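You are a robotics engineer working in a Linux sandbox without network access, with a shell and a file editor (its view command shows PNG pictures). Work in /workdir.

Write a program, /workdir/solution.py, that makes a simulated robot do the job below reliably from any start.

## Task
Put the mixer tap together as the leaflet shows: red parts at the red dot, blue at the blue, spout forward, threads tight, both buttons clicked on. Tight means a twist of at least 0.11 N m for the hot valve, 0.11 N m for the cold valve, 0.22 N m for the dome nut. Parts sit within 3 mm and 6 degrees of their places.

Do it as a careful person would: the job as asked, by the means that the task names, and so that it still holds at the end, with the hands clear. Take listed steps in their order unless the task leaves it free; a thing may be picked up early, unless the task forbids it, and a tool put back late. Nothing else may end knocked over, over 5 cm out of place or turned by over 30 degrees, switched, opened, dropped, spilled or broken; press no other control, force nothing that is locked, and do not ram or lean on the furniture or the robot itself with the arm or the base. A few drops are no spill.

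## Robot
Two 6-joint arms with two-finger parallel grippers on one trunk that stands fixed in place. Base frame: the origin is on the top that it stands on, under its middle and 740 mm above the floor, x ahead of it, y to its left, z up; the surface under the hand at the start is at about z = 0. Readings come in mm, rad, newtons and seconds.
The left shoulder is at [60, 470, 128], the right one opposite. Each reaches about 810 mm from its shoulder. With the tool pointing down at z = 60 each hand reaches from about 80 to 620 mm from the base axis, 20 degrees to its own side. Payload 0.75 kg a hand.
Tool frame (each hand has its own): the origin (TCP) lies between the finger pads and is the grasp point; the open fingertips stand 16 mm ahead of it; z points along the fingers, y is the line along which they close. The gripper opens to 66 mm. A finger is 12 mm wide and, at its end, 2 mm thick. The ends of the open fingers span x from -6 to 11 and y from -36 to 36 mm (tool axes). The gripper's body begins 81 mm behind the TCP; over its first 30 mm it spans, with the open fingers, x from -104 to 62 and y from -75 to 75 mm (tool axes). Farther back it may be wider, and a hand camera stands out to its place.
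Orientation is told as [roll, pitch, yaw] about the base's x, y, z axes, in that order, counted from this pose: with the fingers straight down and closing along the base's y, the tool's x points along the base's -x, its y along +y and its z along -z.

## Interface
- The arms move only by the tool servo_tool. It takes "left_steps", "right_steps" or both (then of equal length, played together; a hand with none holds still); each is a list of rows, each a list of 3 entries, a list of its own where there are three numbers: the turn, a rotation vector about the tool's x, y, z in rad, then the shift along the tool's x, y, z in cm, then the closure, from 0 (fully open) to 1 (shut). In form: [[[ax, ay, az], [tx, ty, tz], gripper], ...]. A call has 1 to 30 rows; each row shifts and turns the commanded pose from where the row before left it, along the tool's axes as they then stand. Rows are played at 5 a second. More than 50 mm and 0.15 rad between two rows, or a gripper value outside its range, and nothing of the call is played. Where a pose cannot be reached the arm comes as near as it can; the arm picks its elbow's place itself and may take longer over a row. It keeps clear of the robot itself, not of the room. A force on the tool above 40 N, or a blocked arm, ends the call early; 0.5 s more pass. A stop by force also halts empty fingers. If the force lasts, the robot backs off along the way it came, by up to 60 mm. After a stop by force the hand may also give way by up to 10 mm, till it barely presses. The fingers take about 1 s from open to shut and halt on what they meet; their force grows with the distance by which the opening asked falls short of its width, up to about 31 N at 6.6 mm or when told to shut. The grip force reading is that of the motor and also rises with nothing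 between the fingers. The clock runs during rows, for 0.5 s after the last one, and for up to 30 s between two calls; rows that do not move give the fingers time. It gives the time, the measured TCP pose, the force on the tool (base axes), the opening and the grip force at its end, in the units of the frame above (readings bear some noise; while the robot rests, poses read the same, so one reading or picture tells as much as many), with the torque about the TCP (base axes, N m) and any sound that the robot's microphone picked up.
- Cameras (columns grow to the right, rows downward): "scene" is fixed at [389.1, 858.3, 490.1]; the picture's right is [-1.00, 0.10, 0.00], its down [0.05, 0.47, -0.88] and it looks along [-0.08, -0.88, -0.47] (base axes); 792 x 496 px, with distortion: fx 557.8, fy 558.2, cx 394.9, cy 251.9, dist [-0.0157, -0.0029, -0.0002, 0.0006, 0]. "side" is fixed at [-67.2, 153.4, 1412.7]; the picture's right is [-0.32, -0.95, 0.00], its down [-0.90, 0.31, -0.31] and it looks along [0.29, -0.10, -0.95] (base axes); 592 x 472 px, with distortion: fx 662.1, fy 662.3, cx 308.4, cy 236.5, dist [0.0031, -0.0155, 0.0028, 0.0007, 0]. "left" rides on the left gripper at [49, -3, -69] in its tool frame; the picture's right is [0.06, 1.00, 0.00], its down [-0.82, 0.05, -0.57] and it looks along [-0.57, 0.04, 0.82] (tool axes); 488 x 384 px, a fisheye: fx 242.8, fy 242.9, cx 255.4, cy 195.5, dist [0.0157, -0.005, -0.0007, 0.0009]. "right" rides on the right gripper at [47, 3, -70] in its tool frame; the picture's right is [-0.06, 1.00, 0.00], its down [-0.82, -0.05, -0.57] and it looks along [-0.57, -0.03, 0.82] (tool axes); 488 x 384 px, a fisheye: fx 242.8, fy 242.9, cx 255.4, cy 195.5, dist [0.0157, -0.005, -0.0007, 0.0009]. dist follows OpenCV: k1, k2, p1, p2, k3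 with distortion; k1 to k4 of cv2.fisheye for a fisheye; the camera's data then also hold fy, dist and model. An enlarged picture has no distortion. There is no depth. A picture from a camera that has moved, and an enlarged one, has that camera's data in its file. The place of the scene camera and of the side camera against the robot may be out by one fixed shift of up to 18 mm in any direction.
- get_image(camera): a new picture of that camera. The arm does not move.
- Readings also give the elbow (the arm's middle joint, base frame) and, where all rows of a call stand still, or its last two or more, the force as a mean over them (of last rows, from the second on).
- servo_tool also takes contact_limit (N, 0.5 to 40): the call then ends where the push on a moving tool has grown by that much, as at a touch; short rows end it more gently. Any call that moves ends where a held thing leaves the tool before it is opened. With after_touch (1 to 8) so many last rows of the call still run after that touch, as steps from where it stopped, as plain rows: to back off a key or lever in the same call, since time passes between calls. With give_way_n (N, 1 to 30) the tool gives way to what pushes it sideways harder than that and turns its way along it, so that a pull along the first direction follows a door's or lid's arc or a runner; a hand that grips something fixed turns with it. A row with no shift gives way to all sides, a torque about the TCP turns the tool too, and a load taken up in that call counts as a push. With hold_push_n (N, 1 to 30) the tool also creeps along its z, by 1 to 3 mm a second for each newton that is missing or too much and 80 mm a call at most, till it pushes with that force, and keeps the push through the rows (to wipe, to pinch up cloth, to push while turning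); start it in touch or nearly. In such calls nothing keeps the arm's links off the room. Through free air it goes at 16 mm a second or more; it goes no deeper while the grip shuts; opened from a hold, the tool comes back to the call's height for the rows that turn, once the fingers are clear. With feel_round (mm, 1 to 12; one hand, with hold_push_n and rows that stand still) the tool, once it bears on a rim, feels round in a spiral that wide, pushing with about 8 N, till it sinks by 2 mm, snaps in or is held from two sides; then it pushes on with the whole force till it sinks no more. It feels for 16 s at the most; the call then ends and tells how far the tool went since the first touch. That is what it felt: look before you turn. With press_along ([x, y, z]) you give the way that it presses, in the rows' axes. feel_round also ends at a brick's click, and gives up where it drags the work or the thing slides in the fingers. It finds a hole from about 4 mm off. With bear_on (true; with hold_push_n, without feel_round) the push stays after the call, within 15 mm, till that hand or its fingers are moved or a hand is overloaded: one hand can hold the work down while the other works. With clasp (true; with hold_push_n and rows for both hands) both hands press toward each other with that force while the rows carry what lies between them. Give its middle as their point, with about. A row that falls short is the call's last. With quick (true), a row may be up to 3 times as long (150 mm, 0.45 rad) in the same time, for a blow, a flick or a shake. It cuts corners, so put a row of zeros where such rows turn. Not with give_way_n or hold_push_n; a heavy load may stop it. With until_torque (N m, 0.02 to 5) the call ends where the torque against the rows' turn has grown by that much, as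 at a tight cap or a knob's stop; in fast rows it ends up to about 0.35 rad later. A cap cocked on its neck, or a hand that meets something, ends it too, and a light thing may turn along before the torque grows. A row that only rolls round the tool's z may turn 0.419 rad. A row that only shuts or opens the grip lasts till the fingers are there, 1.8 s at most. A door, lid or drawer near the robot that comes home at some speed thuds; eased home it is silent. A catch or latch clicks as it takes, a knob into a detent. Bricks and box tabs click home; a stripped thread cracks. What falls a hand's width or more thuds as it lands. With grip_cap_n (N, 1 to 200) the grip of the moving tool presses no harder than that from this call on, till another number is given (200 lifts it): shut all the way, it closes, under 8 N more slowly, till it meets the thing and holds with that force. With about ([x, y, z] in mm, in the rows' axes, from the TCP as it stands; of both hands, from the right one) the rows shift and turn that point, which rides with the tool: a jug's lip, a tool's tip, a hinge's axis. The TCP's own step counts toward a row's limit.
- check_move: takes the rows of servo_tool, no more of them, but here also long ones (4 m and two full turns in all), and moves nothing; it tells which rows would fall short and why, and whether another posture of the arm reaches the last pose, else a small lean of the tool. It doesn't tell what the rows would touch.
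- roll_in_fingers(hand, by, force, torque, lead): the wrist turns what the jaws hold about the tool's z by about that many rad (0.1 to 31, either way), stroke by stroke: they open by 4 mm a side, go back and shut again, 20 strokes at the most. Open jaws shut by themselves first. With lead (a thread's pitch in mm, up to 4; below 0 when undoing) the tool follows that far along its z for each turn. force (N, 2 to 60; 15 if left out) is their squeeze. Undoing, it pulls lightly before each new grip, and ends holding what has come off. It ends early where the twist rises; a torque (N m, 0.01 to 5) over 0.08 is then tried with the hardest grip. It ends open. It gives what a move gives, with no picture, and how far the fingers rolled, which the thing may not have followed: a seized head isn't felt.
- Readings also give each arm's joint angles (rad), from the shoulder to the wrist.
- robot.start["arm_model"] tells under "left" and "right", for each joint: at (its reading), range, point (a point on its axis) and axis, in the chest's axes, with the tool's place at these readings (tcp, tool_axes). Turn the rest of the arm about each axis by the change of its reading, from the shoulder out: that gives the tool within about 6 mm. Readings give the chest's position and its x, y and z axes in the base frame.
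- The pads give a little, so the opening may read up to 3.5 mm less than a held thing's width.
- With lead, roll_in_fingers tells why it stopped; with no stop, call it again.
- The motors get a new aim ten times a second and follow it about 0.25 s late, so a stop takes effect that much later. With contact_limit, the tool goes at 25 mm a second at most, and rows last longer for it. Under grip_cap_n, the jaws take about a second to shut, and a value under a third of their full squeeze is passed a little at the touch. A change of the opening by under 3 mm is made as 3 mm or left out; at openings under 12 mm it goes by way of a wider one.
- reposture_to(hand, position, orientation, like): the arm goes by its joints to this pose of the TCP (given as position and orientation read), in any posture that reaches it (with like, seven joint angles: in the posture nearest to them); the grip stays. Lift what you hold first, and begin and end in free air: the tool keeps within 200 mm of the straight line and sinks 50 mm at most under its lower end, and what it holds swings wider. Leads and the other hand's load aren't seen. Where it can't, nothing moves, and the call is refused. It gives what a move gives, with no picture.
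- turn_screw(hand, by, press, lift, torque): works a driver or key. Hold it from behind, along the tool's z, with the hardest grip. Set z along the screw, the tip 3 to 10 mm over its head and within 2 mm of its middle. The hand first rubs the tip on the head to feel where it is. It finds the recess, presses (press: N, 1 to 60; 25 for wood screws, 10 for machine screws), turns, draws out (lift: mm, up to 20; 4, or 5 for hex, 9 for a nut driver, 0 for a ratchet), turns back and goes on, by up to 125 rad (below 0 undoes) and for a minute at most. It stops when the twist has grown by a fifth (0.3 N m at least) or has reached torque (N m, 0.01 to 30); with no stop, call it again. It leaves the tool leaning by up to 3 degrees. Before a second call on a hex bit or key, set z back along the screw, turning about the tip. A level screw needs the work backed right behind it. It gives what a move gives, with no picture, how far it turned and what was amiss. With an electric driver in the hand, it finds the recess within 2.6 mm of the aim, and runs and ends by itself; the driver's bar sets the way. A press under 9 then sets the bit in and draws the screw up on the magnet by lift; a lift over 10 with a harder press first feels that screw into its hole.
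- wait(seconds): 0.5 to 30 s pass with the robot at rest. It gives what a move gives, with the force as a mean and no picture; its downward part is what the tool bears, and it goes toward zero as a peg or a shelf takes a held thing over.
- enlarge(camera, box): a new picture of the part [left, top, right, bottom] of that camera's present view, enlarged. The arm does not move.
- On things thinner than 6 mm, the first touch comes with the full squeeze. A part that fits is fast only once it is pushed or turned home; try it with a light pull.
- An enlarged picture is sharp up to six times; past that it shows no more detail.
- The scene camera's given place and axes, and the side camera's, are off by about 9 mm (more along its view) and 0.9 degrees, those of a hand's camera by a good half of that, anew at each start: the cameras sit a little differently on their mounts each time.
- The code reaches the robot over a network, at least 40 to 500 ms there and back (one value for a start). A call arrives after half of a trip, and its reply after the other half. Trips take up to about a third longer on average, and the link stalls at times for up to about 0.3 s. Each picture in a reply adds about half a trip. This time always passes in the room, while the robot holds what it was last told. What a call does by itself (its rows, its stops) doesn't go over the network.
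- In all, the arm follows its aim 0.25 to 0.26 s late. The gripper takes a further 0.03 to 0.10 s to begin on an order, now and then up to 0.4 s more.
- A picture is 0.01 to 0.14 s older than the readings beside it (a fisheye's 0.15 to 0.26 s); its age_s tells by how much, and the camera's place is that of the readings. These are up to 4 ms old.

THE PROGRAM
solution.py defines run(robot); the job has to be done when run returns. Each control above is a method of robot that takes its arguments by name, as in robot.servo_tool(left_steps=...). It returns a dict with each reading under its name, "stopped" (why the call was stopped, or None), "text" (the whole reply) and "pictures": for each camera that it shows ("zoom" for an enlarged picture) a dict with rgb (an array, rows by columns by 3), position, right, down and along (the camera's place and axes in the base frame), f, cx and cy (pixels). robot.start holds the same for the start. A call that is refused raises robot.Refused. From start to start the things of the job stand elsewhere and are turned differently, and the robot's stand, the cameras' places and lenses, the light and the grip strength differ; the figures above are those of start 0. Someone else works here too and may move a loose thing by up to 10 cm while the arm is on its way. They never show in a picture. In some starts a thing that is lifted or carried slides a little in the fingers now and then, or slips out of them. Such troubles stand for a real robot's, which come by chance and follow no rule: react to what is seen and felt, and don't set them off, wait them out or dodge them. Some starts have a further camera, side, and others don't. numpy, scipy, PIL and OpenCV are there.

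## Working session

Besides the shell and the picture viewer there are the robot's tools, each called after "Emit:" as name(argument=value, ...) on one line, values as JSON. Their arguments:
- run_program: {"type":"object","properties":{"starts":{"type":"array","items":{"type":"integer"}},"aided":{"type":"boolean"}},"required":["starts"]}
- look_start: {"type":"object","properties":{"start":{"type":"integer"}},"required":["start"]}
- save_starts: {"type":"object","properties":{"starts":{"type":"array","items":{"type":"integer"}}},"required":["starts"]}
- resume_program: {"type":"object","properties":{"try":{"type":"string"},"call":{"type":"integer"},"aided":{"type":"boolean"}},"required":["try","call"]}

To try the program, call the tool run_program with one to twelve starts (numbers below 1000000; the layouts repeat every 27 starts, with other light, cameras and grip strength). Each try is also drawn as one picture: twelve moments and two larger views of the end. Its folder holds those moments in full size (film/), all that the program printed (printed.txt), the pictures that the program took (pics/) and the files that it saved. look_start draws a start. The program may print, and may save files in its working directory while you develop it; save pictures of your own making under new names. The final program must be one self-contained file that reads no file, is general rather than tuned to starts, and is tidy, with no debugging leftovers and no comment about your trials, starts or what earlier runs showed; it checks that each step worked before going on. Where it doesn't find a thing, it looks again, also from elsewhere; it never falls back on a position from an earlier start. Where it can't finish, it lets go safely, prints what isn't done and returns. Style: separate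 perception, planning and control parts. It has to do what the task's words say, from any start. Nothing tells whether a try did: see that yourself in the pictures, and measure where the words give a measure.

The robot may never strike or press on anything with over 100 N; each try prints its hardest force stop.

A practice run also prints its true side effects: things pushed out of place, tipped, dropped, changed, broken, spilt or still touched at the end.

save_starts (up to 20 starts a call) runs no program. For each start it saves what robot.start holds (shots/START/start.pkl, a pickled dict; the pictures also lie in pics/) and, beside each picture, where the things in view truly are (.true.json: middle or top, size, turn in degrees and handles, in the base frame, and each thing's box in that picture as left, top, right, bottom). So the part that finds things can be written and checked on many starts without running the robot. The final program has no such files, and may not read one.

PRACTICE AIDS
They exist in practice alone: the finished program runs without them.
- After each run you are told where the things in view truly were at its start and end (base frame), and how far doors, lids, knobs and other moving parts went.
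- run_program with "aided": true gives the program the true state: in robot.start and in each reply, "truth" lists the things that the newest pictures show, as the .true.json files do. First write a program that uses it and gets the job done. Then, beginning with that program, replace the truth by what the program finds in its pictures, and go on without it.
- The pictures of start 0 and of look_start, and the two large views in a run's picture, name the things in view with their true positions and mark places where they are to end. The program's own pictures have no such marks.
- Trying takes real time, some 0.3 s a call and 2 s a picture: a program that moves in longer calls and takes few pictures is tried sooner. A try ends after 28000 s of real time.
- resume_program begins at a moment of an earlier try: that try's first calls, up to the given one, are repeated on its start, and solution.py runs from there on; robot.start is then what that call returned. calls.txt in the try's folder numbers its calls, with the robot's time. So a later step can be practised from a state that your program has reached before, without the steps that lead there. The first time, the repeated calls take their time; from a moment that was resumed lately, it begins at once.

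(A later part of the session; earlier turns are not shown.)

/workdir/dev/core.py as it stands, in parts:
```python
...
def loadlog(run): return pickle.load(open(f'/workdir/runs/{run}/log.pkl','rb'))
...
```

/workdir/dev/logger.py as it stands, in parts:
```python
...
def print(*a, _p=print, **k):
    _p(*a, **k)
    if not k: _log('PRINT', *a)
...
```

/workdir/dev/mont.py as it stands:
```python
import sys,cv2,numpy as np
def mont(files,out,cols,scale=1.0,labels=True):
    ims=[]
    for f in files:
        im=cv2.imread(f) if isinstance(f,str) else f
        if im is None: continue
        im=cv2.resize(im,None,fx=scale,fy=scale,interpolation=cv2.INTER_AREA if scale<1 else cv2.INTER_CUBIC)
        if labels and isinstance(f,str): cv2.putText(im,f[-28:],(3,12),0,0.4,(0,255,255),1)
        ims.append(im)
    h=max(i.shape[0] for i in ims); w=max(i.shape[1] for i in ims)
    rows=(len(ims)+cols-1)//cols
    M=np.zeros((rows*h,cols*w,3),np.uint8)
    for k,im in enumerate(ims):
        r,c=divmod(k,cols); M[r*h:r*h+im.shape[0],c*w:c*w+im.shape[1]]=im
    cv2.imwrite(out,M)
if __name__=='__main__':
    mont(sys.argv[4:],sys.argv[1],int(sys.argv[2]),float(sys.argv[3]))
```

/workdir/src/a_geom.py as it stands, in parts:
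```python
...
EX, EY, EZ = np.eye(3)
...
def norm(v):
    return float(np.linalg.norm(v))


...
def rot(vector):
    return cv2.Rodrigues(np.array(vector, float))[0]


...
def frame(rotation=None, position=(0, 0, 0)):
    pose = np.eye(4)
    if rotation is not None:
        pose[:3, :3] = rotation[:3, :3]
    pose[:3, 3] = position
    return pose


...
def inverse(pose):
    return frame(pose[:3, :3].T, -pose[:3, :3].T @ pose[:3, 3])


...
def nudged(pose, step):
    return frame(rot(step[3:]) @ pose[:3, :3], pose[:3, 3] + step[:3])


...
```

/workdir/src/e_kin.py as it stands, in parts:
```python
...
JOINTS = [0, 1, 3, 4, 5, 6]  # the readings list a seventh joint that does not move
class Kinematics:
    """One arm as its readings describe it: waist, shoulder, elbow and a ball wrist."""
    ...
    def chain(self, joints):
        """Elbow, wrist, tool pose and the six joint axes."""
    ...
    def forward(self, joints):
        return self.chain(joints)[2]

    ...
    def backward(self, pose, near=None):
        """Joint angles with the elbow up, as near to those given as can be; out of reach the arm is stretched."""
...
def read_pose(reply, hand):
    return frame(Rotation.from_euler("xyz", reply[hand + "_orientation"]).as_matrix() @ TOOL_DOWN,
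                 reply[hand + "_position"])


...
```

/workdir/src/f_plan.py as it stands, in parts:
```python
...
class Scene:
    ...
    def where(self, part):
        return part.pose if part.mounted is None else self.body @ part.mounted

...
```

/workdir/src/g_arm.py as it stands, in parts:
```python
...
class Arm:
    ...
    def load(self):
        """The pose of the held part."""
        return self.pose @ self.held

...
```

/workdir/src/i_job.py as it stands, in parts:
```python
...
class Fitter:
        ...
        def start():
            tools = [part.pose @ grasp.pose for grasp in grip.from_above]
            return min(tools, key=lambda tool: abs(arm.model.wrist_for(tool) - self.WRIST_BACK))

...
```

```bash
cd /workdir; ls runs/025_start2; sed -n 680,702p runs/025_start2/calls.txt | cut -c1-300; ls runs/025_start2/fits | sed -n '/068/,/071/p'
```

```text
calls.txt
film
film.png
fits
log.pkl
log.txt
pics
printed.txt
solution.py
680 989.2 s servo_tool
681 990.4 s servo_tool
682 991.5 s servo_tool
683 993.1 s servo_tool
684 999.5 s servo_tool
685 999.6 s get_image
686 999.7 s enlarge
687 1001.4 s servo_tool
688 1001.4 s get_image
689 1001.6 s enlarge
690 1002.8 s servo_tool
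691 1003.5 s servo_tool
692 1004.3 s servo_tool
693 1005.6 s servo_tool
694 1005.7 s enlarge
695 1007.0 s servo_tool
696 1008.2 s servo_tool
697 1009.4 s servo_tool
698 1010.6 s servo_tool
699 1011.8 s servo_tool
700 1012.9 s servo_tool
701 1013.9 s servo_tool
702 1014.9 s servo_tool
0068_shroud.jpg
0070_button.jpg
0073_tap.jpg
0087_tap.jpg
0089_valve.jpg
0098_tap.jpg
0098_valve.jpg
0101_tap.jpg
0101_valve.jpg
0105_valve.jpg
0112_tap.jpg
0112_valve.jpg
0114_valve.jpg
0117_valve.jpg
0127_valve.jpg
0138_valve.jpg
0148_valve.jpg
0162_tap.jpg
0162_valve.jpg
0165_valve.jpg
0175_tap.jpg
0175_valve.jpg
0178_tap.jpg
0178_valve.jpg
0183_valve.jpg
0190_tap.jpg
0190_valve.jpg
0195_valve.jpg
0198_valve.jpg
0207_valve.jpg
0216_valve.jpg
0224_valve.jpg
0233_valve.jpg
0249_tap.jpg
0258_valve.jpg
0261_valve.jpg
0273_tap.jpg
0273_valve.jpg
0277_check_valve.jpg
0285_check_valve.jpg
0285_tap.jpg
0288_check_valve.jpg
0288_tap.jpg
0293_check_valve.jpg
0300_check_valve.jpg
0300_tap.jpg
0302_ring.jpg
0312_ring.jpg
0312_tap.jpg
0316_ring.jpg
0316_tap.jpg
0320_ring.jpg
0327_ring.jpg
0327_tap.jpg
0332_ring.jpg
0341_ring.jpg
0341_tap.jpg
0345_ring.jpg
0345_tap.jpg
0350_ring.jpg
0354_ring.jpg
0354_tap.jpg
0356_ring.jpg
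0363_ring.jpg
0363_tap.jpg
0366_spout.jpg
0374_spout.jpg
0375_tap.jpg
0378_spout.jpg
0379_tap.jpg
0382_spout.jpg
0388_spout.jpg
0389_tap.jpg
0391_ring.jpg
0399_ring.jpg
0399_tap.jpg
0403_ring.jpg
0403_tap.jpg
0405_ring.jpg
0412_ring.jpg
0412_tap.jpg
0415_nut.jpg
0425_nut.jpg
0425_tap.jpg
0429_nut.jpg
0429_tap.jpg
0431_nut.jpg
0438_nut.jpg
0438_tap.jpg
0440_nut.jpg
0443_nut.jpg
0451_nut.jpg
0465_nut.jpg
0478_nut.jpg
0493_nut.jpg
0493_tap.jpg
0495_spout.jpg
0496_tap.jpg
0508_spout.jpg
0509_tap.jpg
0511_shroud.jpg
0522_shroud.jpg
0527_shroud.jpg
0534_shroud.jpg
0534_tap.jpg
0538_shroud.jpg
0538_tap.jpg
0545_shroud.jpg
0549_shroud.jpg
0549_tap.jpg
0552_shroud.jpg
0559_shroud.jpg
0559_tap.jpg
0562_shroud.jpg
0571_shroud.jpg
0571_tap.jpg
0575_shroud.jpg
0575_tap.jpg
0580_shroud.jpg
0587_shroud.jpg
0587_tap.jpg
0592_shroud.jpg
0602_shroud.jpg
0602_tap.jpg
0606_shroud.jpg
0606_tap.jpg
0610_shroud.jpg
0617_shroud.jpg
0617_tap.jpg
0620_handle.jpg
0630_handle.jpg
0630_tap.jpg
0633_handle.jpg
0633_tap.jpg
0637_handle.jpg
0646_handle.jpg
0646_tap.jpg
0649_handle.jpg
0657_handle.jpg
0657_tap.jpg
0660_handle.jpg
0660_tap.jpg
0665_handle.jpg
0674_handle.jpg
0674_tap.jpg
0677_button.jpg
0686_button.jpg
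0686_tap.jpg
0689_button.jpg
0689_tap.jpg
0694_button.jpg
0705_button.jpg
0705_tap.jpg
0711_button.jpg
```

```bash
cd /workdir; ls shots | head -30; ls shots/2; cat > tmp/s1.py <<'E'
import sys; sys.path.insert(0,'/workdir/dev')
from core import *
def series(run, start):
    d=loadlog(run); st=pickle.load(open(f'/workdir/shots/{start}/start.pkl','rb'))
    out={}
    for h in ('left','right'):
        K=Kinematics(st,h); cmd=read_pose(st,h); prev=np.array(st[h+'_joint angles'])[JOINTS]; paim=prev.copy(); way=np.zeros(6); L=[]
        for n,kw,r in d['calls']:
            if h+'_steps' not in kw: continue
            for a,t,g in kw[h+'_steps']:
                cmd=cmd@frame(rot(np.array(a)),np.array(t)*10)
                aim=K.backward(cmd,paim); way=np.where(np.abs(aim-paim)>0.001,np.sign(aim-paim),way); paim=aim
            q=K.backward(read_pose(r,h),np.array(r[h+'_joint angles'])[JOINTS])
            if r['stopped']: cmd=read_pose(r,h); paim=q; prev=q; continue
            L.append((n,len(kw[h+'_steps']),q,aim-q,way.copy(),q-prev,np.array(r[h+'_force']))); prev=q
        out[h]=(K,L)
    return out
if __name__=='__main__':
    o=series(sys.argv[1],sys.argv[2])
    for h,(K,L) in o.items():
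        print(h)
        for n,rows,q,e,way,dq,F in L:
            if rows>8 and np.abs(dq[1:3]).max()>0.1: print(n,rows,q,(e*1000).round(),way[1:3],'reach',round(norm((K.forward(q)[:3,3]-K.shoulder)[:2])))
E
python tmp/s1.py 025_start2 2 | head -120
```

```text
0
1
10
11
12
13
14
15
16
17
18
19
2
20
21
22
23
24
25
26
3
4
5
6
7
8
9
pics
start.pkl
left
3 12 [ 1.15 -0.16  1.61 -0.    1.44 -0.01] [  1. -10.   2.   5.   0.  -5.] [-1.  1.] reach 360
5 14 [0.87 0.21 1.32 0.54 1.64 0.94] [-4.  7. -5. 10. -1.  1.] [ 1. -1.] reach 426
9 21 [ 1.07  0.16  1.4   0.08  1.76 -0.03] [ -2. -16.   7.   2.   2.  -9.] [-1.  1.] reach 371
11 21 [ 1.22  0.29  1.13 -0.19  1.53 -2.29] [ 0.  5. -5.  4. -8. -4.] [ 1. -1.] reach 478
13 30 [ 0.18 -0.51  1.87  0.1   1.8   0.17] [ 11.  -2.   3. -11.   6.  16.] [-1.  1.] reach 197
25 14 [ 0.84 -0.39  1.81  0.23  1.88  0.87] [  6.  17. -16.   4.   8.  10.] [ 1. -1.] reach 209
27 13 [0.37 0.04 1.37 0.16 1.95 0.4 ] [ 3.  5. -4. -4.  2.  6.] [ 1. -1.] reach 326
29 10 [0.29 0.38 0.87 0.16 1.97 0.31] [ 1.  4. -5. -9. -6. -1.] [ 1. -1.] reach 437
31 20 [ 0.15 -0.51  1.86  0.08  1.8   0.16] [ 14.  -2.   6. -13.  -6.  12.] [-1.  1.] reach 197
57 13 [ 0.78 -0.48  2.16  0.07  1.39 -0.05] [ 5.  9. 12. -2. -8. -3.] [1. 1.] reach 228
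67 9 [ 0.01 -0.38  2.08  0.09  1.36 -0.06] [ 12. -11.   6. -15.   1.  18.] [-1.  1.] reach 258
71 28 [1.1  0.49 1.07 0.06 1.61 0.02] [ 1.  8. -6.  7. -5. -0.] [ 1. -1.] reach 486
85 9 [1.18 0.51 1.07 0.03 1.61 0.2 ] [  3. -29.  -0.   4.   2.  -2.] [-1. -1.] reach 490
88 29 [ 0.69  0.24  1.84 -0.18  1.44  2.59] [-2. 12.  9. -5. -5.  7.] [1. 1.] reach 322
95 30 [0.56 0.52 1.52 1.16 1.59 1.05] [-4. 12.  6.  4. -8. -8.] [1. 1.] reach 466
113 23 [0.97 0.36 1.3  0.09 1.51 2.27] [  2. -17.   4.   1.  -2.   4.] [-1.  1.] reach 456
163 21 [ 0.16 -0.54  1.89  0.1   1.81  0.17] [ -1.  20. -19. -16.   3. -15.] [-1.  1.] reach 188
193 30 [1.17 0.55 0.76 0.06 1.86 2.07] [  4.   6.  -2.  -1.   1. -12.] [ 1. -1.] reach 492
253 11 [ 1.01  0.44  0.64  0.09  1.98 -0.04] [  3.   4. -41.  -9.  29.  -2.] [-1. -1.] reach 464
255 25 [ 0.14 -0.51  1.87  0.09  1.81  0.14] [ 29.  10. -17. -22.   2.  19.] [-1.  1.] reach 193
276 15 [ 0.56  0.16  1.79  0.08  1.22 -0.08] [  9.  12. -19. -20.   1.   5.] [ 1. -1.] reach 380
283 22 [1.16 0.4  1.05 0.08 1.71 0.05] [  6.  19. -26.  -6.   9.  -3.] [ 1. -1.] reach 466
301 20 [ 0.18  0.25  1.77  0.08  1.17 -0.33] [  3.  11. -21. -20.   9.   9.] [1. 1.] reach 393
310 30 [1.17 0.39 1.14 0.07 1.62 0.06] [ 3. -4. -1. -8. -0. -4.] [-1.  1.] reach 467
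321 10 [1.17 0.44 1.4  0.07 1.33 0.05] [  3.  16.   4. -10.  -8.  -0.] [1. 1.] reach 465
338 10 [1.16 0.45 1.12 0.1  1.67 0.01] [  2. -13. -20.  -5.  10.  -7.] [-1. -1.] reach 466
357 10 [1.16 0.49 1.31 0.09 1.46 0.03] [  1.  -8.   2. -10.  -6.  -1.] [-1.  1.] reach 463
364 27 [ 0.13 -0.51  1.87  0.09  1.8   0.15] [ 29.   4. -14. -20.  -2.  18.] [-1.  1.] reach 194
414 14 [0.03 0.19 1.85 0.09 1.15 0.  ] [ 10.  10. -32. -24.   2.  16.] [ 1. -1.] reach 374
423 29 [1.17 0.39 1.11 0.07 1.66 0.08] [  3.  14. -28.  -8.  14.  -7.] [ 1. -1.] reach 466
494 13 [1.2  0.47 0.78 0.08 2.03 0.  ] [  3.  -7.  21.  -9. -15. -56.] [ 1. -1.] reach 446
497 16 [ 1.28 -0.04  1.66  0.08  1.54  0.37] [-18. -21.  18.  -0.  -2. -69.] [-1.  1.] reach 345
507 15 [ 1.17  0.45  0.82  0.08  2.01 -0.05] [ -1.  -3.  11.  -9.  -7. -59.] [ 1. -1.] reach 443
510 28 [ 0.   -0.22  2.33  0.08  1.06  0.05] [ 19.  67. -68. -17. -10. -19.] [-1.  1.] reach 245
532 29 [0.99 0.38 1.22 0.07 1.57 0.14] [  1.  22. -28.  -5.   7. -51.] [ 1. -1.] reach 461
560 20 [ 0.16 -0.57  1.9   0.1   1.82  0.17] [ -2.  62. -41. -13. -15. -60.] [-1.  1.] reach 180
619 16 [ 0.83 -0.2   2.31  0.07  1.04  0.54] [-28.  36. -23. -13.   3. -73.] [1. 1.] reach 257
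628 27 [ 0.94  0.32  1.31  0.09  1.54 -0.7 ] [  4.  28. -44.  -3.  14. -56.] [ 1. -1.] reach 444
647 21 [ 0.17 -0.56  1.88  0.09  1.83  0.18] [-10.  59. -33. -12. -24. -63.] [-1.  1.] reach 180
676 13 [ 0.13 -0.42  2.51  0.08  1.06  0.1 ] [ -7.  92. -57. -16. -27. -59.] [1. 1.] reach 190
684 29 [0.96 0.38 1.28 0.09 1.52 0.11] [  5.  19. -29.  -5.   6. -49.] [ 1. -1.] reach 459
709 13 [ 0.97 -0.02  1.48  0.06  1.4  -0.02] [-12.   3. -14.  13.  -1. -70.] [-1.  1.] reach 406
712 14 [ 0.95  0.41  0.81  0.1   2.1  -0.04] [ -2.  33. -54. -15.  22. -54.] [ 1. -1.] reach 420
718 15 [ 0.69 -0.13  1.55 -0.08  1.88 -0.92] [-10.  25. -33. -21. -10. -65.] [-1.  1.] reach 286
720 25 [-0.38 -0.31  1.74  0.27  1.8   1.23] [ 55.  62. -71. -10. -10.   9.] [-1.  1.] reach 250
722 28 [ 0.87  0.27  1.17 -0.11  1.45 -0.68] [  8.  42. -60.   1.   3. -49.] [ 1. -1.] reach 485
724 21 [ 0.18 -0.54  1.86  0.09  1.83  0.19] [-11.  65. -44. -10. -17. -64.] [-1.  1.] reach 188
735 15 [ 0.46 -0.07  1.88  0.36  1.13  1.14] [  5.  56. -56.  -1.  16. -43.] [1. 1.] reach 378
737 11 [-0.17  0.07  1.72  0.35  1.18  1.14] [  37.   67. -103.  -13.   19.   -2.] [ 1. -1.] reach 416
743 9 [-0.32  0.03  1.77  0.36  1.15  1.17] [  54.   80. -121.  -21.   17.   12.] [ 1. -1.] reach 408
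749 14 [-0.87 -0.79  2.37  0.42  1.5   0.78] [141.  79. -45. -16. -78.  61.] [-1.  1.] reach 162
759 28 [0.95 0.22 1.38 0.07 1.47 0.01] [  0.  24. -43.  -2.  20. -62.] [ 1. -1.] reach 439
767 10 [ 0.92 -0.    1.59  0.08  1.47 -0.03] [-18.   2. -16.   4.   3. -63.] [-1.  1.] reach 375
775 10 [ 1.19  0.09  1.47  0.07  1.5  -0.02] [-10. -23.  16.   4.  -2. -64.] [-1.  1.] reach 404
781 10 [ 1.31  0.17  1.37  0.07  1.52 -0.02] [ -6. -36.  34.   7. -12. -61.] [-1.  1.] reach 425
787 12 [ 1.42  0.26  1.26  0.07  1.54 -0.01] [ -6. -41.  34.   9.  -6. -60.] [-1.  1.] reach 452
789 18 [ 0.88 -0.45  1.86  0.26  1.85  0.91] [-52.  22. -16. -14.  25. -99.] [-1.  1.] reach 200
791 15 [ 0.34 -0.04  1.48  0.17  1.94  0.36] [  6.  70. -93. -20.  24. -45.] [ 1. -1.] reach 300
793 12 [0.25 0.31 1.   0.15 1.94 0.27] [  21.   87. -147.  -16.   45.  -29.] [ 1. -1.] reach 417
795 18 [ 0.16 -0.54  1.89  0.08  1.85  0.17] [ 11.  61. -45. -20. -18. -46.] [-1.  1.] reach 179
811 15 [-0.61 -0.7   2.31 -0.1   1.47 -0.6 ] [ 92.  79. -51. -24. -41.  47.] [-1.  1.] reach 166
817 10 [-0.78 -0.83  2.34 -0.11  1.54 -0.51] [130.  82. -44. -20. -38.  88.] [-1.  1.] reach 138
826 25 [1.04 0.04 1.47 0.05 1.35 0.07] [-13.  18. -25.  19.   0. -72.] [ 1. -1.] reach 426
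829 14 [1.01 0.45 0.8  0.09 2.08 0.03] [ -0.  28. -43. -12.  16. -61.] [ 1. -1.] reach 432
835 15 [ 0.69 -0.13  1.56 -0.08  1.87 -0.91] [-15.  29. -43. -19.  -4. -67.] [-1.  1.] reach 285
837 25 [-0.39 -0.31  1.74  0.27  1.8   1.22] [ 64.  68. -80. -12.  -9.  15.] [-1.  1.] reach 249
839 28 [ 0.87  0.27  1.16 -0.12  1.45 -0.67] [  4.  39. -57.   4.  -0. -55.] [ 1. -1.] reach 486
841 21 [ 0.16 -0.53  1.86  0.09  1.82  0.17] [  8.  60. -42. -10. -15. -41.] [-1.  1.] reach 190
852 19 [-0.85 -0.74  2.37  0.4   1.43  0.81] [129.  80. -44. -12. -83.  61.] [-1.  1.] reach 176
856 10 [-0.38 -0.17  2.    0.36  1.12  1.12] [ 59.  77. -98. -12.  -6.   6.] [ 1. -1.] reach 345
862 14 [-1.2  -0.79  2.34  0.31  1.65  0.76] [196.  62. -37.  -7. -78. 126.] [-1.  1.] reach 130
872 15 [-1.27 -0.9   2.38  0.27  1.66 -0.01] [224.  60. -30. -16. -86. 147.] [-1.  1.] reach 113
876 30 [0.98 0.2  1.42 0.07 1.43 0.07] [ -6.  19. -28.  -1.   4. -63.] [ 1. -1.] reach 437
883 9 [ 0.95  0.32  1.19  0.08  1.55 -0.01] [  1.  35. -55.  -4.  18. -48.] [ 1. -1.] reach 466
885 9 [ 1.1   0.04  1.54  0.07  1.47 -0.01] [-13.   1. -15.   4.   9. -68.] [-1.  1.] reach 391
887 9 [ 1.02  0.34  1.13  0.09  1.6  -0.03] [ -4.  29. -44.   2.  17. -56.] [ 1. -1.] reach 469
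893 9 [ 1.11  0.4   1.05  0.09  1.63 -0.05] [ -3.  15. -30.   2.  16. -51.] [ 1. -1.] reach 482
899 10 [ 1.22  0.49  0.88  0.09  1.7  -0.03] [ -3.  -0.  -3.   5.   4. -53.] [ 1. -1.] reach 502
905 11 [ 1.31  0.64  0.62  0.08  1.81 -0.04] [ -3. -11.  15.   8.  -4. -51.] [ 1. -1.] reach 527
907 25 [ 0.88 -0.45  1.85  0.26  1.86  0.93] [ -54.   28.  -17.  -16.   21. -107.] [-1.  1.] reach 201
909 15 [ 0.34 -0.03  1.47  0.16  1.93  0.37] [ 10.  69. -96. -18.  27. -42.] [ 1. -1.] reach 303
911 11 [0.25 0.31 1.02 0.15 1.92 0.28] [  26.  103. -174.  -13.   59.  -23.] [ 1. -1.] reach 417
913 17 [ 0.17 -0.54  1.88  0.08  1.86  0.18] [ 12.  68. -51. -19. -21. -45.] [-1.  1.] reach 178
929 15 [-0.59 -0.68  2.29 -0.1   1.47 -0.61] [ 96.  87. -54. -24. -43.  48.] [-1.  1.] reach 172
935 10 [-0.78 -0.84  2.33 -0.12  1.56 -0.51] [140.  86. -39. -21. -46.  96.] [-1.  1.] reach 135
944 27 [1.06 0.05 1.47 0.05 1.35 0.08] [-10.  22. -32.  17.   2. -69.] [ 1. -1.] reach 426
947 14 [1.03 0.46 0.8  0.09 2.08 0.04] [ -1.  32. -52. -15.  20. -61.] [ 1. -1.] reach 433
953 15 [ 0.7  -0.14  1.56 -0.08  1.88 -0.89] [-16.  32. -43. -23.  -4. -77.] [-1.  1.] reach 284
955 25 [-0.39 -0.31  1.74  0.27  1.81  1.22] [ 71.  67. -77. -13. -15.  18.] [-1.  1.] reach 249
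957 28 [ 0.87  0.27  1.16 -0.12  1.44 -0.68] [  7.  43. -62.   2.   6. -53.] [ 1. -1.] reach 487
959 21 [ 0.16 -0.54  1.86  0.1   1.82  0.17] [ 10.  69. -54. -15. -10. -44.] [-1.  1.] reach 188
970 15 [ 0.48 -0.1   1.9   0.35  1.13  1.14] [  4.  60. -61.   5.  19. -44.] [1. 1.] reach 370
972 12 [-0.18  0.06  1.72  0.37  1.18  1.14] [  45.   78. -120.  -16.   23.    5.] [ 1. -1.] reach 414
978 9 [-0.32  0.03  1.78  0.35  1.14  1.16] [  61.   78. -123.  -20.   17.   20.] [ 1. -1.] reach 404
984 14 [-0.85 -0.76  2.35  0.41  1.48  0.8 ] [147.  75. -42. -16. -77.  69.] [-1.  1.] reach 170
992 15 [-1.12 -0.8   2.33  0.31  1.67  0.75] [191.  60. -30.  -9. -84. 118.] [-1.  1.] reach 130
994 30 [0.64 0.02 1.55 0.12 1.49 0.18] [  4.  45. -56.  -8.   8. -60.] [ 1. -1.] reach 383
1001 9 [ 0.93  0.    1.58  0.07  1.48 -0.02] [-11.   9. -26.   2.   9. -63.] [-1.  1.] reach 376
1003 10 [ 1.01  0.35  1.12  0.09  1.6  -0.03] [  5.  25. -40.  -3.  18. -55.] [ 1. -1.] reach 471
1005 9 [ 1.06  0.04  1.53  0.07  1.49 -0.02] [-10.  -5.  -5.  -0.  -1. -68.] [-1.  1.] reach 386
1011 10 [ 1.19  0.09  1.47  0.07  1.49 -0.02] [ -7. -12.  -0.   2.   4. -67.] [-1.  1.] reach 403
1017 10 [ 1.31  0.18  1.36  0.08  1.53 -0.02] [ -4. -31.  24.   4.  -8. -65.] [-1.  1.] reach 427
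1023 12 [ 1.41  0.27  1.23  0.07  1.55 -0.01] [ -3. -37.  30.   7.  -3. -64.] [-1.  1.] reach 454
1025 19 [ 0.88 -0.45  1.85  0.26  1.86  0.91] [ -54.   28.  -18.  -18.   24. -101.] [-1.  1.] reach 200
1027 15 [ 0.34 -0.04  1.47  0.17  1.94  0.36] [ 12.  77. -98. -24.  21. -46.] [ 1. -1.] reach 299
1029 12 [0.25 0.3  1.02 0.15 1.92 0.27] [  27.  106. -173.  -20.   55.  -24.] [ 1. -1.] reach 416
1031 17 [ 0.17 -0.54  1.88  0.08  1.86  0.17] [ 11.  63. -46. -19. -24. -49.] [-1.  1.] reach 179
1047 16 [-0.63 -0.7   2.3  -0.1   1.48 -0.61] [104.  84. -50. -25. -47.  53.] [-1.  1.] reach 164
1053 10 [-0.8  -0.84  2.33 -0.11  1.55 -0.52] [150.  87. -40. -24. -39. 102.] [-1.  1.] reach 138
1060 30 [1.06 0.04 1.49 0.06 1.34 0.08] [ -7.  27. -37.  15.  11. -63.] [ 1. -1.] reach 425
1063 14 [1.03 0.45 0.82 0.1  2.07 0.05] [  2.  37. -58. -15.  24. -59.] [ 1. -1.] reach 432
1069 15 [ 0.7  -0.13  1.56 -0.08  1.87 -0.89] [-15.  41. -55. -17.   1. -70.] [-1.  1.] reach 285
1071 25 [-0.39 -0.3   1.73  0.28  1.8   1.23] [ 70.  70. -86. -16.  -8.  21.] [-1.  1.] reach 251
1073 28 [ 0.87  0.28  1.16 -0.12  1.44 -0.66] [  7.  41. -72.   5.  16. -61.] [ 1. -1.] reach 490
1075 21 [ 0.16 -0.54  1.86  0.1   1.83  0.17] [ 10.  77. -59. -15.  -9. -46.] [-1.  1.] reach 187
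1086 17 [-0.14  0.09  1.71  0.35  1.16  1.15] [  39.   79. -120.   -9.   21.   -0.] [ 1. -1.] reach 422
1088 10 [-0.32  0.38  1.3   0.34  1.27  1.21] [  59.   96. -181.  -25.   60.   29.] [ 1. -1.] reach 508
1110 20 [0.95 0.18 1.33 0.06 1.53 0.03] [ -4.  32. -53.   2.  22. -65.] [-1. -1.] reach 432
1116 9 [ 0.92  0.01  1.56  0.07  1.49 -0.03] [ -6.   8. -26.   1.  13. -60.] [-1.  1.] reach 379Traceback (most recent call last):
  File "/workdir/tmp/s1.py", line 23, in <module>
    if rows>8 and np.abs(dq[1:3]).max()>0.1: print(n,rows,q,(e*1000).round(),way[1:3],'reach',round(norm((K.forward(q)[:3,3]-K.shoulder)[:2])))
                                             ~~~~~^^^^^^^^^^^^^^^^^^^^^^^^^^^^^^^^^^^^^^^^^^^^^^^^^^^^^^^^^^^^^^^^^^^^^^^^^^^^^^^^^^^^^^^^^^^^^
BrokenPipeError: [Errno 32] Broken pipe
```

```bash
cd /workdir; cat > tmp/s2.py <<'E'
import sys; sys.path.insert(0,'/workdir/dev')
from core import *
from scipy.optimize import least_squares
def series(run, start):
    d=loadlog(run); st=pickle.load(open(f'/workdir/shots/{start}/start.pkl','rb'))
    out=[]
    for h in ('left','right'):
        K=Kinematics(st,h); cmd=read_pose(st,h); prev=np.array(st[h+'_joint angles'])[JOINTS]; paim=prev.copy(); way=np.zeros(6); L=[]; why='start'; anchor=cmd
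        for n,kw,r in d['calls']:
            if h+'_steps' not in kw: continue
            for a,t,g in kw[h+'_steps']:
                cmd=cmd@frame(rot(np.array(a)),np.array(t)*10)
            q=K.backward(read_pose(r,h),np.array(r[h+'_joint angles'])[JOINTS])
            if r['stopped']:
                out.append((run,h,K,L,why,anchor)); L=[]; why=f"{n} {r['stopped'][:40]}"
                anchor=cmd=read_pose(r,h); prev=q; continue
            rows=kw[h+'_steps']
            if len(rows)>6 and np.abs(q-prev)[:3].max()>0.1:
                back=cmd
                for a,t,g in rows[::-1][:3]: back=back@inverse(frame(rot(np.array(a)),np.array(t)*10))
                dq=K.backward(cmd,q)-K.backward(back,q)
                L.append((n,cmd,q,dq))
            prev=q
        out.append((run,h,K,L,why,anchor))
    return [o for o in out if len(o[3])>=3]
def feats(K,q):
    e,w,T,ax=K.chain(q)
    def arm(p,o,a): return np.cross(p-o,-EZ)@a/1000
    return np.array([arm(e,K.shoulder,ax[1]),arm(w,K.shoulder,ax[1]),arm(w,e,ax[2]),arm(T[:3,3],w,ax[3]),arm(T[:3,3],w,ax[4])])
if __name__=='__main__':
  for run,start in (('025_start2',2),('025_start10',10),('025_start19',19)):
    S=series(run,start)
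    for h in ('left','right'):
        segs=[s for s in S if s[1]==h]
        def res(x,show=False):
            fr,g,off=x[:6],x[6:11],x[11:17]; out=[]
            for k,(run,h,K,L,why,A) in enumerate(segs):
                D=nudged(A,x[17+6*k:23+6*k])@inverse(A); R=[]
                for n,cmd,q,dq in L:
                    f=feats(K,q); sag=np.array([0,g[0]*f[0]+g[1]*f[1],g[2]*f[2],g[3]*f[3],g[4]*f[4],0])
                    R.append((K.backward(D@cmd,q)-q)*1000-fr*np.tanh(dq/0.01)-sag-off)
                out+=R
                if show: print('  ',why,len(L),'D',x[17+6*k:23+6*k]*[1,1,1,1e3,1e3,1e3],'rms',np.sqrt(np.mean(np.square(R),0)))
            return np.r_[np.concatenate(out),x[11:17]*1.0]
        x=least_squares(res,np.zeros(17+6*len(segs)),loss='soft_l1',f_scale=4,x_scale=np.r_[np.ones(17),np.tile([1,1,1,.003,.003,.003],len(segs))]).x
        print(run,h,'friction',x[:6],'sag',x[6:11],'off',x[11:17]); res(x,True)
E
timeout 550 python tmp/s2.py
```

```text
025_start2 left friction [ 3.28 11.55  9.39  2.84  3.86  2.16] sag [-23.36 -34.76 -12.34 -27.78   0.48] off [ 0.    1.6   1.09  0.49 -5.53  0.12]
   start 20 D [ -0.09   0.18   5.97 -13.53 -11.51  -0.71] rms [2.25 5.54 4.6  2.2  3.49 3.5 ]
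   155 stopped in row 14 (left hand): the torqu 3 D [ -0.31  -2.45   4.03 -15.53  -7.61  18.1 ] rms [1.77 6.31 0.96 1.68 1.65 3.  ]
   242 stopped in row 5 (left hand): the torque 14 D [ -0.5   -2.04   7.98 -22.28  -1.3    8.27] rms [1.35 4.83 4.13 1.65 4.57 2.76]
   486 stopped in row 11 (left hand): the torqu 237 D [ -0.6   -1.36   5.26 -15.79  -3.35  55.11] rms [4.71 5.8  8.33 2.9  5.6  5.33]
025_start2 right friction [1.73 8.96 8.98 2.95 3.89 2.06] sag [-22.28 -31.64 -17.57 -41.96 -24.76] off [-0.    0.96 -0.02 -0.65 -5.05 -1.19]
   start 22 D [ -0.52  -0.12   8.63  16.67 -15.29   3.06] rms [2.79 4.24 4.67 2.46 4.01 4.67]
   266 stopped in row 2 (right hand): the torqu 108 D [ 0.11  2.46  6.59 23.15  0.69 14.39] rms [5.03 5.08 7.53 2.52 4.58 5.93]
025_start10 left friction [ 2.84 11.58  8.04  5.11  4.06  2.43] sag [-42.2  -26.21 -33.71   3.37  -6.27] off [ 0.   -0.47  0.99 -0.68 -0.44 -0.51]
   start 17 D [ -1.02   1.36   8.78 -19.45 -12.32  -0.21] rms [1.27 4.09 3.29 2.36 3.07 2.  ]
   79 stopped in row 17 (left hand): the arm w 5 D [  8.19  -2.62  13.57 -26.29 -21.9   -6.41] rms [47.97  1.6   2.5  13.    6.29  2.3 ]
   110 stopped in row 5 (left hand): the held t 14 D [  1.4    0.12   4.74  -0.54 -18.43  -4.89] rms [3.99 5.16 7.64 2.25 5.37 2.38]
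025_start10 right friction [ 1.89 13.04  8.12  2.04  3.06  3.37] sag [-31.15 -28.91 -20.06 -65.73 -41.4 ] off [-0.    0.38 -0.93 -1.56 -1.55  1.24]
   start 16 D [ -0.11   0.28   5.92  11.84 -14.54   1.11] rms [3.25 3.61 3.26 2.26 1.87 4.13]
   215 stopped in row 2 (right hand): the torqu 5 D [ 1.5   1.81  8.99 16.16 -8.57 19.55] rms [1.55 3.52 4.03 4.22 3.06 5.94]
   299 stopped in row 6 (right hand): the torqu 30 D [ 1.16  1.36  6.63 12.35 -6.1  23.9 ] rms [1.74 4.85 4.84 2.35 4.66 2.68]
025_start19 left friction [ 2.2  11.33  7.89  1.82  4.31  3.29] sag [-14.35 -33.51 -29.38 -48.19 -25.5 ] off [ 0.    0.19  0.14 -1.6   0.07  0.91]
   start 20 D [  0.01   1.     7.09 -13.89 -12.2    4.  ] rms [3.37 5.67 3.56 2.05 2.55 3.17]
   92 stopped in row 14 (left hand): the arm w 10 D [  6.36   0.86   8.65 -16.38 -13.89   2.62] rms [ 1.91  7.55 10.84  1.93  6.41  3.08]
   323 stopped in row 20 (left hand): the torqu 15 D [  0.82  -1.66   9.04 -23.59  -7.17  19.08] rms [2.99 4.23 6.07 1.97 4.24 2.99]
025_start19 right friction [ 1.24 11.33  9.86  4.08  3.47  4.39] sag [-48.74 -19.37 -37.07 -32.6   -4.15] off [ 0.   -1.17  0.46  0.61  1.23  0.42]
   start 31 D [ -0.08  -0.16   7.74  15.09 -10.06   1.81] rms [3.43 5.42 8.22 3.32 5.19 3.47]
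```

```bash
cd /workdir; sed -n 60,215p runs/025_start2/log.txt | cut -c1-170
```

```text
[141 246s]   trim [ 0.3 -0.3] l w37.0 F[5.2, -7.1, -1.6]
[142 247s]   grip 0 l w21.0 F[6.1, -8.8, 0.9]
[143 248s]   push 2.0 l w21.0 F[-1.2, 1.0, -0.1]
[144 253s]   roll 5.24 wrist 2.69 twist 0.01 T 0.09 z 105.9 w 21.0
[146 255s]   grip 37 l w37.0 F[4.4, -6.3, 0.9]
[148 259s]    fit valve 0.79 178 [ 1.1  1.4 -0.1 -1.  -0.4  0.6]
[152 262s]   trim [-0.3 -0. ] l w37.0 F[2.9, -3.9, -0.8]
[153 263s]   grip 0 l w21.0 F[4.5, -4.8, -0.9]
[154 264s]   push 2.0 l w21.0 F[5.1, -7.1, 0.6]
[155 268s] STOPPED stopped in row 14 (left hand): the torque grew by the amount asked; the commanded pose is now the me
[155 268s]   roll 5.26 wrist 0.82 twist -0.07 T -0.15 z 104.7 w 21.0
[156 269s]   roll 0.03 wrist 0.82 twist 0.18 T 0.04 z 104.7 w 21.0
[157 270s]   roll 0.03 wrist 0.82 twist 0.42 T 0.34 z 104.7 w 21.0
[159 272s]   grip 37 l w37.0 F[3.8, -4.5, 0.4]
[162 273s]    tap 0.46 163 [-8.1  5.4  6.2 -1.1  1.8 -1. ] at [241.   21.9   4.5]
[162 273s]    fit valve 0.86 169 [ 1.2  1.6  1.7  1.8 -2.2  1.9]
[162 273s]   on tap hot valve [ 0.3 -1.9  1.8] tilt 2.9 yaw 94
[162 273s] ===== install cold valve real 267
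[162 273s]  pick cold valve right at [ 262.8 -209.9   19.4] tilt 91 hold (26, 6) lean 55 open 40
[165 285s]    fit valve 0.87 253 [-2.4 -0.6 -0.  -0.5 -1.  -0.5]
[167 287s]   trim [ 0.6 -0.4] r w40.0 F[2.8, 1.4, -3.0]
[170 290s]   grip 0 r w24.0 F[0.8, -0.1, 2.7]
[170 290s]   closed off by [-0.3  2.3  0.6  0.3 -0.1  0.1]
[171 292s] == offer  cold valve real 280
[175 300s]    tap 0.41 263 [ 4.3  0.4 -2.6  0.5 -1.8  2.8] at [245.3  22.2   2. ]
[175 300s]    fit valve 0.81 206 [-1.4 -1.6 -0.4 -0.3 -0.2  0.1]
[175 300s]   in hand r w24.0 F[-0.7, 0.5, 1.8] lie [ 7.1  0.6 46.8] tilt 1.0 yaw -107
[178 302s]    tap 0.72 379 [ 2.5 -0.8 -2.1  0.9 -0.6  1.5] at [247.7  21.4  -0.1]
[178 302s]    fit valve 0.82 209 [ 0.5 -0.3 -0.3 -0.1 -0.1 -0. ]
[178 302s]   in hand r w24.0 F[-1.4, 2.0, 1.3] lie [ 4.5 -2.1 30.9] tilt 1.0 yaw -106
[181 305s]   trim [ 0.5 -0.1] r w24.0 F[0.1, 0.4, 0.8] lie [ 0.3  0.2 26.9] tilt 1.3 yaw -107
[183 307s]    fit valve 0.89 190 [-0.4  0.3  0.5  0.   0.1  0.1]
[183 307s]   in hand r w24.0 F[-0.8, 0.9, 2.9] lie [0.2 0.5 9. ] tilt 1.6 yaw -107
[185 309s]   push 2.0 r w24.0 F[0.8, 4.2, 0.1] lie [ 0.2 -0.3  6.7] tilt 0.4 yaw -104
[187 311s]   grip 36 r w36.0 F[-1.1, 3.0, 1.0]
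[190 313s]    tap 0.71 401 [ 0.2  0.5 -0.3  0.2  0.1  0. ] at [247.9  21.9  -0.4]
[190 313s]    fit valve 0.83 190 [-0.8 -0.8  7.  -0.2  0.2 -4.1]
[190 313s]   on tap cold valve [0.1 1.1 7. ] tilt 0.3 yaw -108
[190 313s] == screw cold valve real 305
[195 330s]    fit valve 0.82 181 [ 1.9  1.2  1.6 -0.3  0.6 -0.3]
[197 333s]   roll 0.00 wrist -2.33 twist 0.15 T -0.01 z 115.0 w 40.0
[198 333s]    fit valve 0.81 183 [-0.2 -0.1  0.  -0.   0.  -0.3]
[200 335s]   trim [ 0.4 -0.3] l w40.0 F[2.4, -7.3, -1.5]
[201 336s]   grip 0 l w21.0 F[2.3, -7.9, 0.5]
[202 337s]   push 2.0 l w21.0 F[-2.4, 7.2, -0.6]
[203 341s]   roll 5.01 wrist 2.69 twist 0.18 T -0.00 z 112.2 w 21.0
[205 343s]   grip 37 l w37.0 F[-0.3, -0.9, 0.5]
[207 346s]    fit valve 0.84 181 [-0.7  2.  -1.6 -0.2  0.   3.6]
[209 348s]   trim [ 0.1 -0. ] l w37.0 F[4.0, -11.2, 0.5]
[210 350s]   grip 0 l w21.2 F[4.6, -15.2, 1.1]
[211 351s]   push 2.0 l w21.2 F[3.4, -7.8, 4.1]
[212 355s]   roll 5.29 wrist 2.68 twist 0.19 T 0.03 z 110.5 w 21.0
[214 357s]   grip 37 l w37.0 F[-0.6, 1.1, 0.5]
[216 360s]    fit valve 0.78 173 [ 1.8  1.   0.  -1.2 -0.1  2. ]
[217 362s]   trim [-0.5 -0.3] l w37.0 F[2.1, -13.4, 0.4]
[218 363s]   grip 0 l w21.0 F[3.5, -11.2, 0.6]
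[219 364s]   push 2.0 l w21.0 F[3.1, -12.4, 4.7]
[220 369s]   roll 5.30 wrist 2.69 twist 0.19 T 0.05 z 103.8 w 21.0
[222 371s]   grip 37 l w37.0 F[1.4, -5.8, -0.4]
[224 375s]    fit valve 0.78 170 [ 1.   0.5 -0.6 -1.4  0.1  3. ]
[226 377s]   trim [ 0.3 -0.2] l w37.0 F[2.7, -11.2, 0.8]
[227 378s]   grip 0 l w21.0 F[2.4, -7.1, 0.5]
[228 380s]   push 2.0 l w21.0 F[0.7, -1.7, -0.1]
[229 384s]   roll 5.29 wrist 2.69 twist 0.14 T 0.02 z 106.3 w 21.0
[231 386s]   grip 37 l w37.0 F[-1.4, 5.9, -3.4]
[233 390s]    fit valve 0.77 171 [ 1.4  0.5 -0.3 -1.4 -0.2  0.5]
[238 394s]   trim [0.4 0. ] l w37.0 F[2.5, -11.3, -0.6]
[239 395s]   grip 0 l w21.0 F[2.5, -7.2, 0.1]
[240 397s]   push 2.0 l w21.0 F[1.6, -6.0, -0.1]
[242 407s] STOPPED stopped in row 5 (left hand): the torque grew by the amount asked; the commanded pose is now the mea
[242 407s]   roll 5.25 wrist 0.75 twist -0.07 T -0.01 z 106.8 w 21.2
[243 408s]   roll 0.03 wrist 0.74 twist 0.22 T 0.22 z 106.8 w 21.0
[244 409s]   roll 0.03 wrist 0.74 twist 0.49 T 0.47 z 106.8 w 21.0
[246 411s]   grip 37 l w37.0 F[1.8, -9.1, 0.5]
[249 412s]    tap 0.36 113 [-14.3  15.2  -3.9   3.8   3.9  -2.8] at [233.6  37.1  -4.4]
[249 412s] PRINT Trying again: the tap body is not where it was
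[249 412s] == recover real 428
[251 415s]   grip 37 l w37.0 F[-1.0, -0.7, -1.3]
[254 419s] ===== install cold valve real 434
[254 419s] == screw cold valve real 434
[258 433s]    fit valve 0.86 166 [-1.5 -1.4 -0.4 -0.1 -0.2  1.9]
[260 436s]   roll -0.01 wrist -2.90 twist -0.10 T 0.03 z 112.4 w 39.0
[261 436s]    fit valve 0.85 174 [-0.3  0.1 -0.1  0.2 -0.1  0.1]
[263 438s]   trim [ 0.4 -0.3] r w39.0 F[0.7, 0.9, 1.9]
[264 439s]   grip 0 r w21.0 F[0.3, -2.7, 2.1]
[265 440s]   push 2.0 r w21.0 F[-1.3, -3.9, -2.5]
[266 441s] STOPPED stopped in row 2 (right hand): the torque grew by the amount asked; the commanded pose is now the me
[266 441s]   roll 5.59 wrist -2.88 twist -0.07 T -0.07 z 103.7 w 21.0
[267 442s]   roll 0.03 wrist -2.88 twist 0.20 T 0.12 z 103.7 w 21.0
[268 442s]   roll 0.03 wrist -2.87 twist 0.45 T 0.41 z 103.7 w 21.0
[270 444s]   grip 37 r w37.0 F[0.2, 2.9, -0.6]
[273 446s]    tap 0.80 243 [-1.8 -1.7  1.2 -0.1  0.1  0. ] at [238.2  29.6   1.2]
[273 446s]    fit valve 0.87 158 [ 0.2  0.2  1.7  0.  -0.2  1.1]
[273 446s]   on tap cold valve [ 0.  -0.3  1.7] tilt 0.2 yaw -38
[273 446s] ===== install check valve real 465
[273 446s]  pick check valve left at [386.8 264.2   7.7] tilt 1 hold (41, 3) lean 0 open 32
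[277 459s]    fit check valve 0.80 129 [ 0.  -1.5 -1.6  0.3  0.7  0. ]
[279 461s]   trim [ 0.1 -0.1] l w32.0 F[0.6, -0.2, 1.4]
[281 463s]   grip 0 l w14.6 F[1.1, -0.9, 5.1]
[281 463s]   closed off by [ 0.9 -1.1 -1.1 -0.2  0.3 -0.4]
[282 465s] == offer  check valve real 481
[285 470s]    tap 0.70 798 [ 2.3  0.9  0.1  0.1 -0.1 -0.1] at [240.5  30.4   1.4]
[285 470s]    fit check valve 0.82 121 [ 0.8  1.1  0.6  1.1 -1.5  0. ]
[285 470s]   in hand l w14.6 F[-3.2, 7.2, -2.3] lie [ 2.4 -1.3 59. ] tilt 2.2 yaw -164
[288 471s]    tap 0.67 733 [-0.3 -0.3 -0.3 -0.  -0.  -0. ] at [240.2  30.1   1.1]
[288 471s]    fit check valve 0.82 120 [-0.2 -0.4 -0.1 -0.1  0.1 -0. ]
[288 471s]   in hand l w14.6 F[1.8, -1.6, 3.2] lie [-2.3 -0.2 41.6] tilt 0.6 yaw -164
[291 474s]   trim [ 0.2 -0.1] l w14.6 F[-1.4, 3.1, -1.5] lie [ 0.2  0.1 38.2] tilt 0.6 yaw -164
[293 476s]    fit check valve 0.89 108 [-0.1 -0.1  0.3 -0.3 -0.2  0. ]
[293 476s]   in hand l w14.6 F[0.4, -0.7, 4.2] lie [-1.3  0.6 25.3] tilt 0.3 yaw -164
[295 479s]   push 2.0 l w14.4 F[-2.9, 6.3, 1.8] lie [-2.1  0.2  4.9] tilt 0.4 yaw -164
[297 481s]   grip 28 l w28.4 F[-3.0, 8.5, -2.8]
[300 483s]    tap 0.73 784 [0.3 0.1 0.4 0.1 0.  0. ] at [240.5  30.2   1.5]
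[300 483s]    fit check valve 0.68 69 [ 0.1 -0.5 -0.3  0.1 -0.  -0. ]
[300 483s]   on tap check valve [-0.5  0.3 -0.3] tilt 0.1 yaw -164
[300 483s] ===== install lower glide ring real 503
[300 483s]  pick lower glide ring left at [449.7 388.4  15.9] tilt 0 hold (2.3, 3.8) lean 0 open 56
[302 488s]    fit ring 0.88 325 [ 0.9 -1.7 -1.4  0.1  0.1  3.7]
[306 492s]   trim [-0.6  0. ] l w56.4 F[1.4, -1.3, 1.1]
[308 494s]   grip 0 l w38.8 F[-0.3, -0.2, 2.5]
[308 494s]   closed off by [-2.   0.3 -2.2  0.1  0.3 -0.1]
[309 496s] == offer  lower glide ring real 513
[312 502s]    tap 0.73 854 [-0.3 -0.1 -0.3  0.   0.  -0. ] at [240.2  30.1   1.2]
[312 502s]    fit ring 0.70 235 [-0.1 -1.  -0.5 -0.4  0.4 -0. ]
[312 502s]   in hand l w38.8 F[2.6, -6.7, 3.4] lie [ -2.7   1.5 103.7] tilt 1.6 yaw -164
[316 505s]    tap 0.76 749 [-0.2  0.1  0.   0.1 -0.  -0. ] at [240.   30.2   1.3]
[316 505s]    fit ring 0.79 261 [ 0.4  0.1  0.1  0.5 -0.1  0. ]
[316 505s]   in hand l w38.8 F[1.4, -1.8, 2.7] lie [ 0.1 -0.9 65.4] tilt 0.5 yaw -164
[318 508s]   trim [ 0.2 -0. ] l w38.8 F[1.8, -2.1, 2.6] lie [ 0.2  0.1 64.7] tilt 0.4 yaw -164
[320 509s]    fit ring 0.88 166 [-0.3  0.  -0.2 -0.1  0.2  0. ]
[320 509s]   in hand l w38.8 F[0.5, 0.0, 3.2] lie [-0.7  0.4 48.9] tilt 0.5 yaw -164
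[322 513s]   push 2.0 l w38.8 F[-2.1, 5.6, -1.0] lie [0.3 0.  2.6] tilt 0.3 yaw -164
[324 516s]   grip 52 l w51.8 F[0.9, -1.7, 0.4]
[327 518s]    tap 0.73 773 [ 0.2 -0.3  1.2 -0.1 -0.   0. ] at [240.2  29.9   2.5]
[327 518s]    fit ring 0.74 165 [-1.2  2.3  7.6  0.2  0.9 -1.5]
[327 518s]   on tap lower glide ring [ 2.5 -0.6  7.6] tilt 0.9 yaw -166
[327 518s] PRINT Trying again: the lower glide ring is not in its seat
[327 518s] == recover real 539
[329 520s]   grip 52 l w51.8 F[0.7, -2.1, -0.1]
[330 521s] ===== install lower glide ring real 541
[330 521s]  pick lower glide ring left at [238.9  32.1  84.5] tilt 1 hold (2.3, 3.8) lean 0 open 56
[332 523s]    fit ring 0.77 168 [-0.4  0.2 -1.1  1.8  2.4 -8.4]
[335 526s]   trim [-0.2 -0.3] l w55.8 F[1.0, -1.0, 3.2]
[337 529s]   grip 0 l w38.8 F[-1.7, 5.3, 1.7]
[337 529s]   closed off by [-0.3 -0.8 -2.8  0.3 -0.3 -0.4]
[338 532s] == offer  lower glide ring real 550
[341 533s]    tap 0.73 824 [-0.2  0.4 -0.9 -0.   0.1 -0. ] at [240.   30.3   1.5]
[341 533s]    fit ring 0.70 225 [ 2.5 -6.3 -6.4  1.   0.1  0. ]
[341 533s]   in hand l w37.6 F[4.3, -9.5, 1.6] lie [-8.4  2.2 86.2] tilt 1.1 yaw -164
[345 536s]    tap 0.74 748 [ 0.4 -0.2 -0.4  0.1 -0.   0. ] at [240.5  30.1   1.1]
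[345 536s]    fit ring 0.73 231 [ 0.3 -0.1 -0.7  0.6 -0.1  0. ]
[345 536s]   in hand l w37.6 F[-0.2, -0.5, 2.6] lie [-0.7  1.5 69.3] tilt 0.2 yaw -164
[348 539s]   trim [-0.4 -0.3] l w37.6 F[1.0, -1.9, 1.1] lie [-0.1 -0.5 64.5] tilt 0.5 yaw -164
[350 540s]    fit ring 0.86 207 [ 0.1 -0.3  1.4 -9.2 -3.9 -0.2]
[350 540s]   in hand l w37.6 F[2.2, -4.4, 3.7] lie [ 0.3 -0.  51.6] tilt 9.9 yaw -164
[354 543s]    tap 0.72 657 [-0.  -0.4 -0.3 -0.1 -0.  -0.1] at [240.4  29.6   0.8]
```

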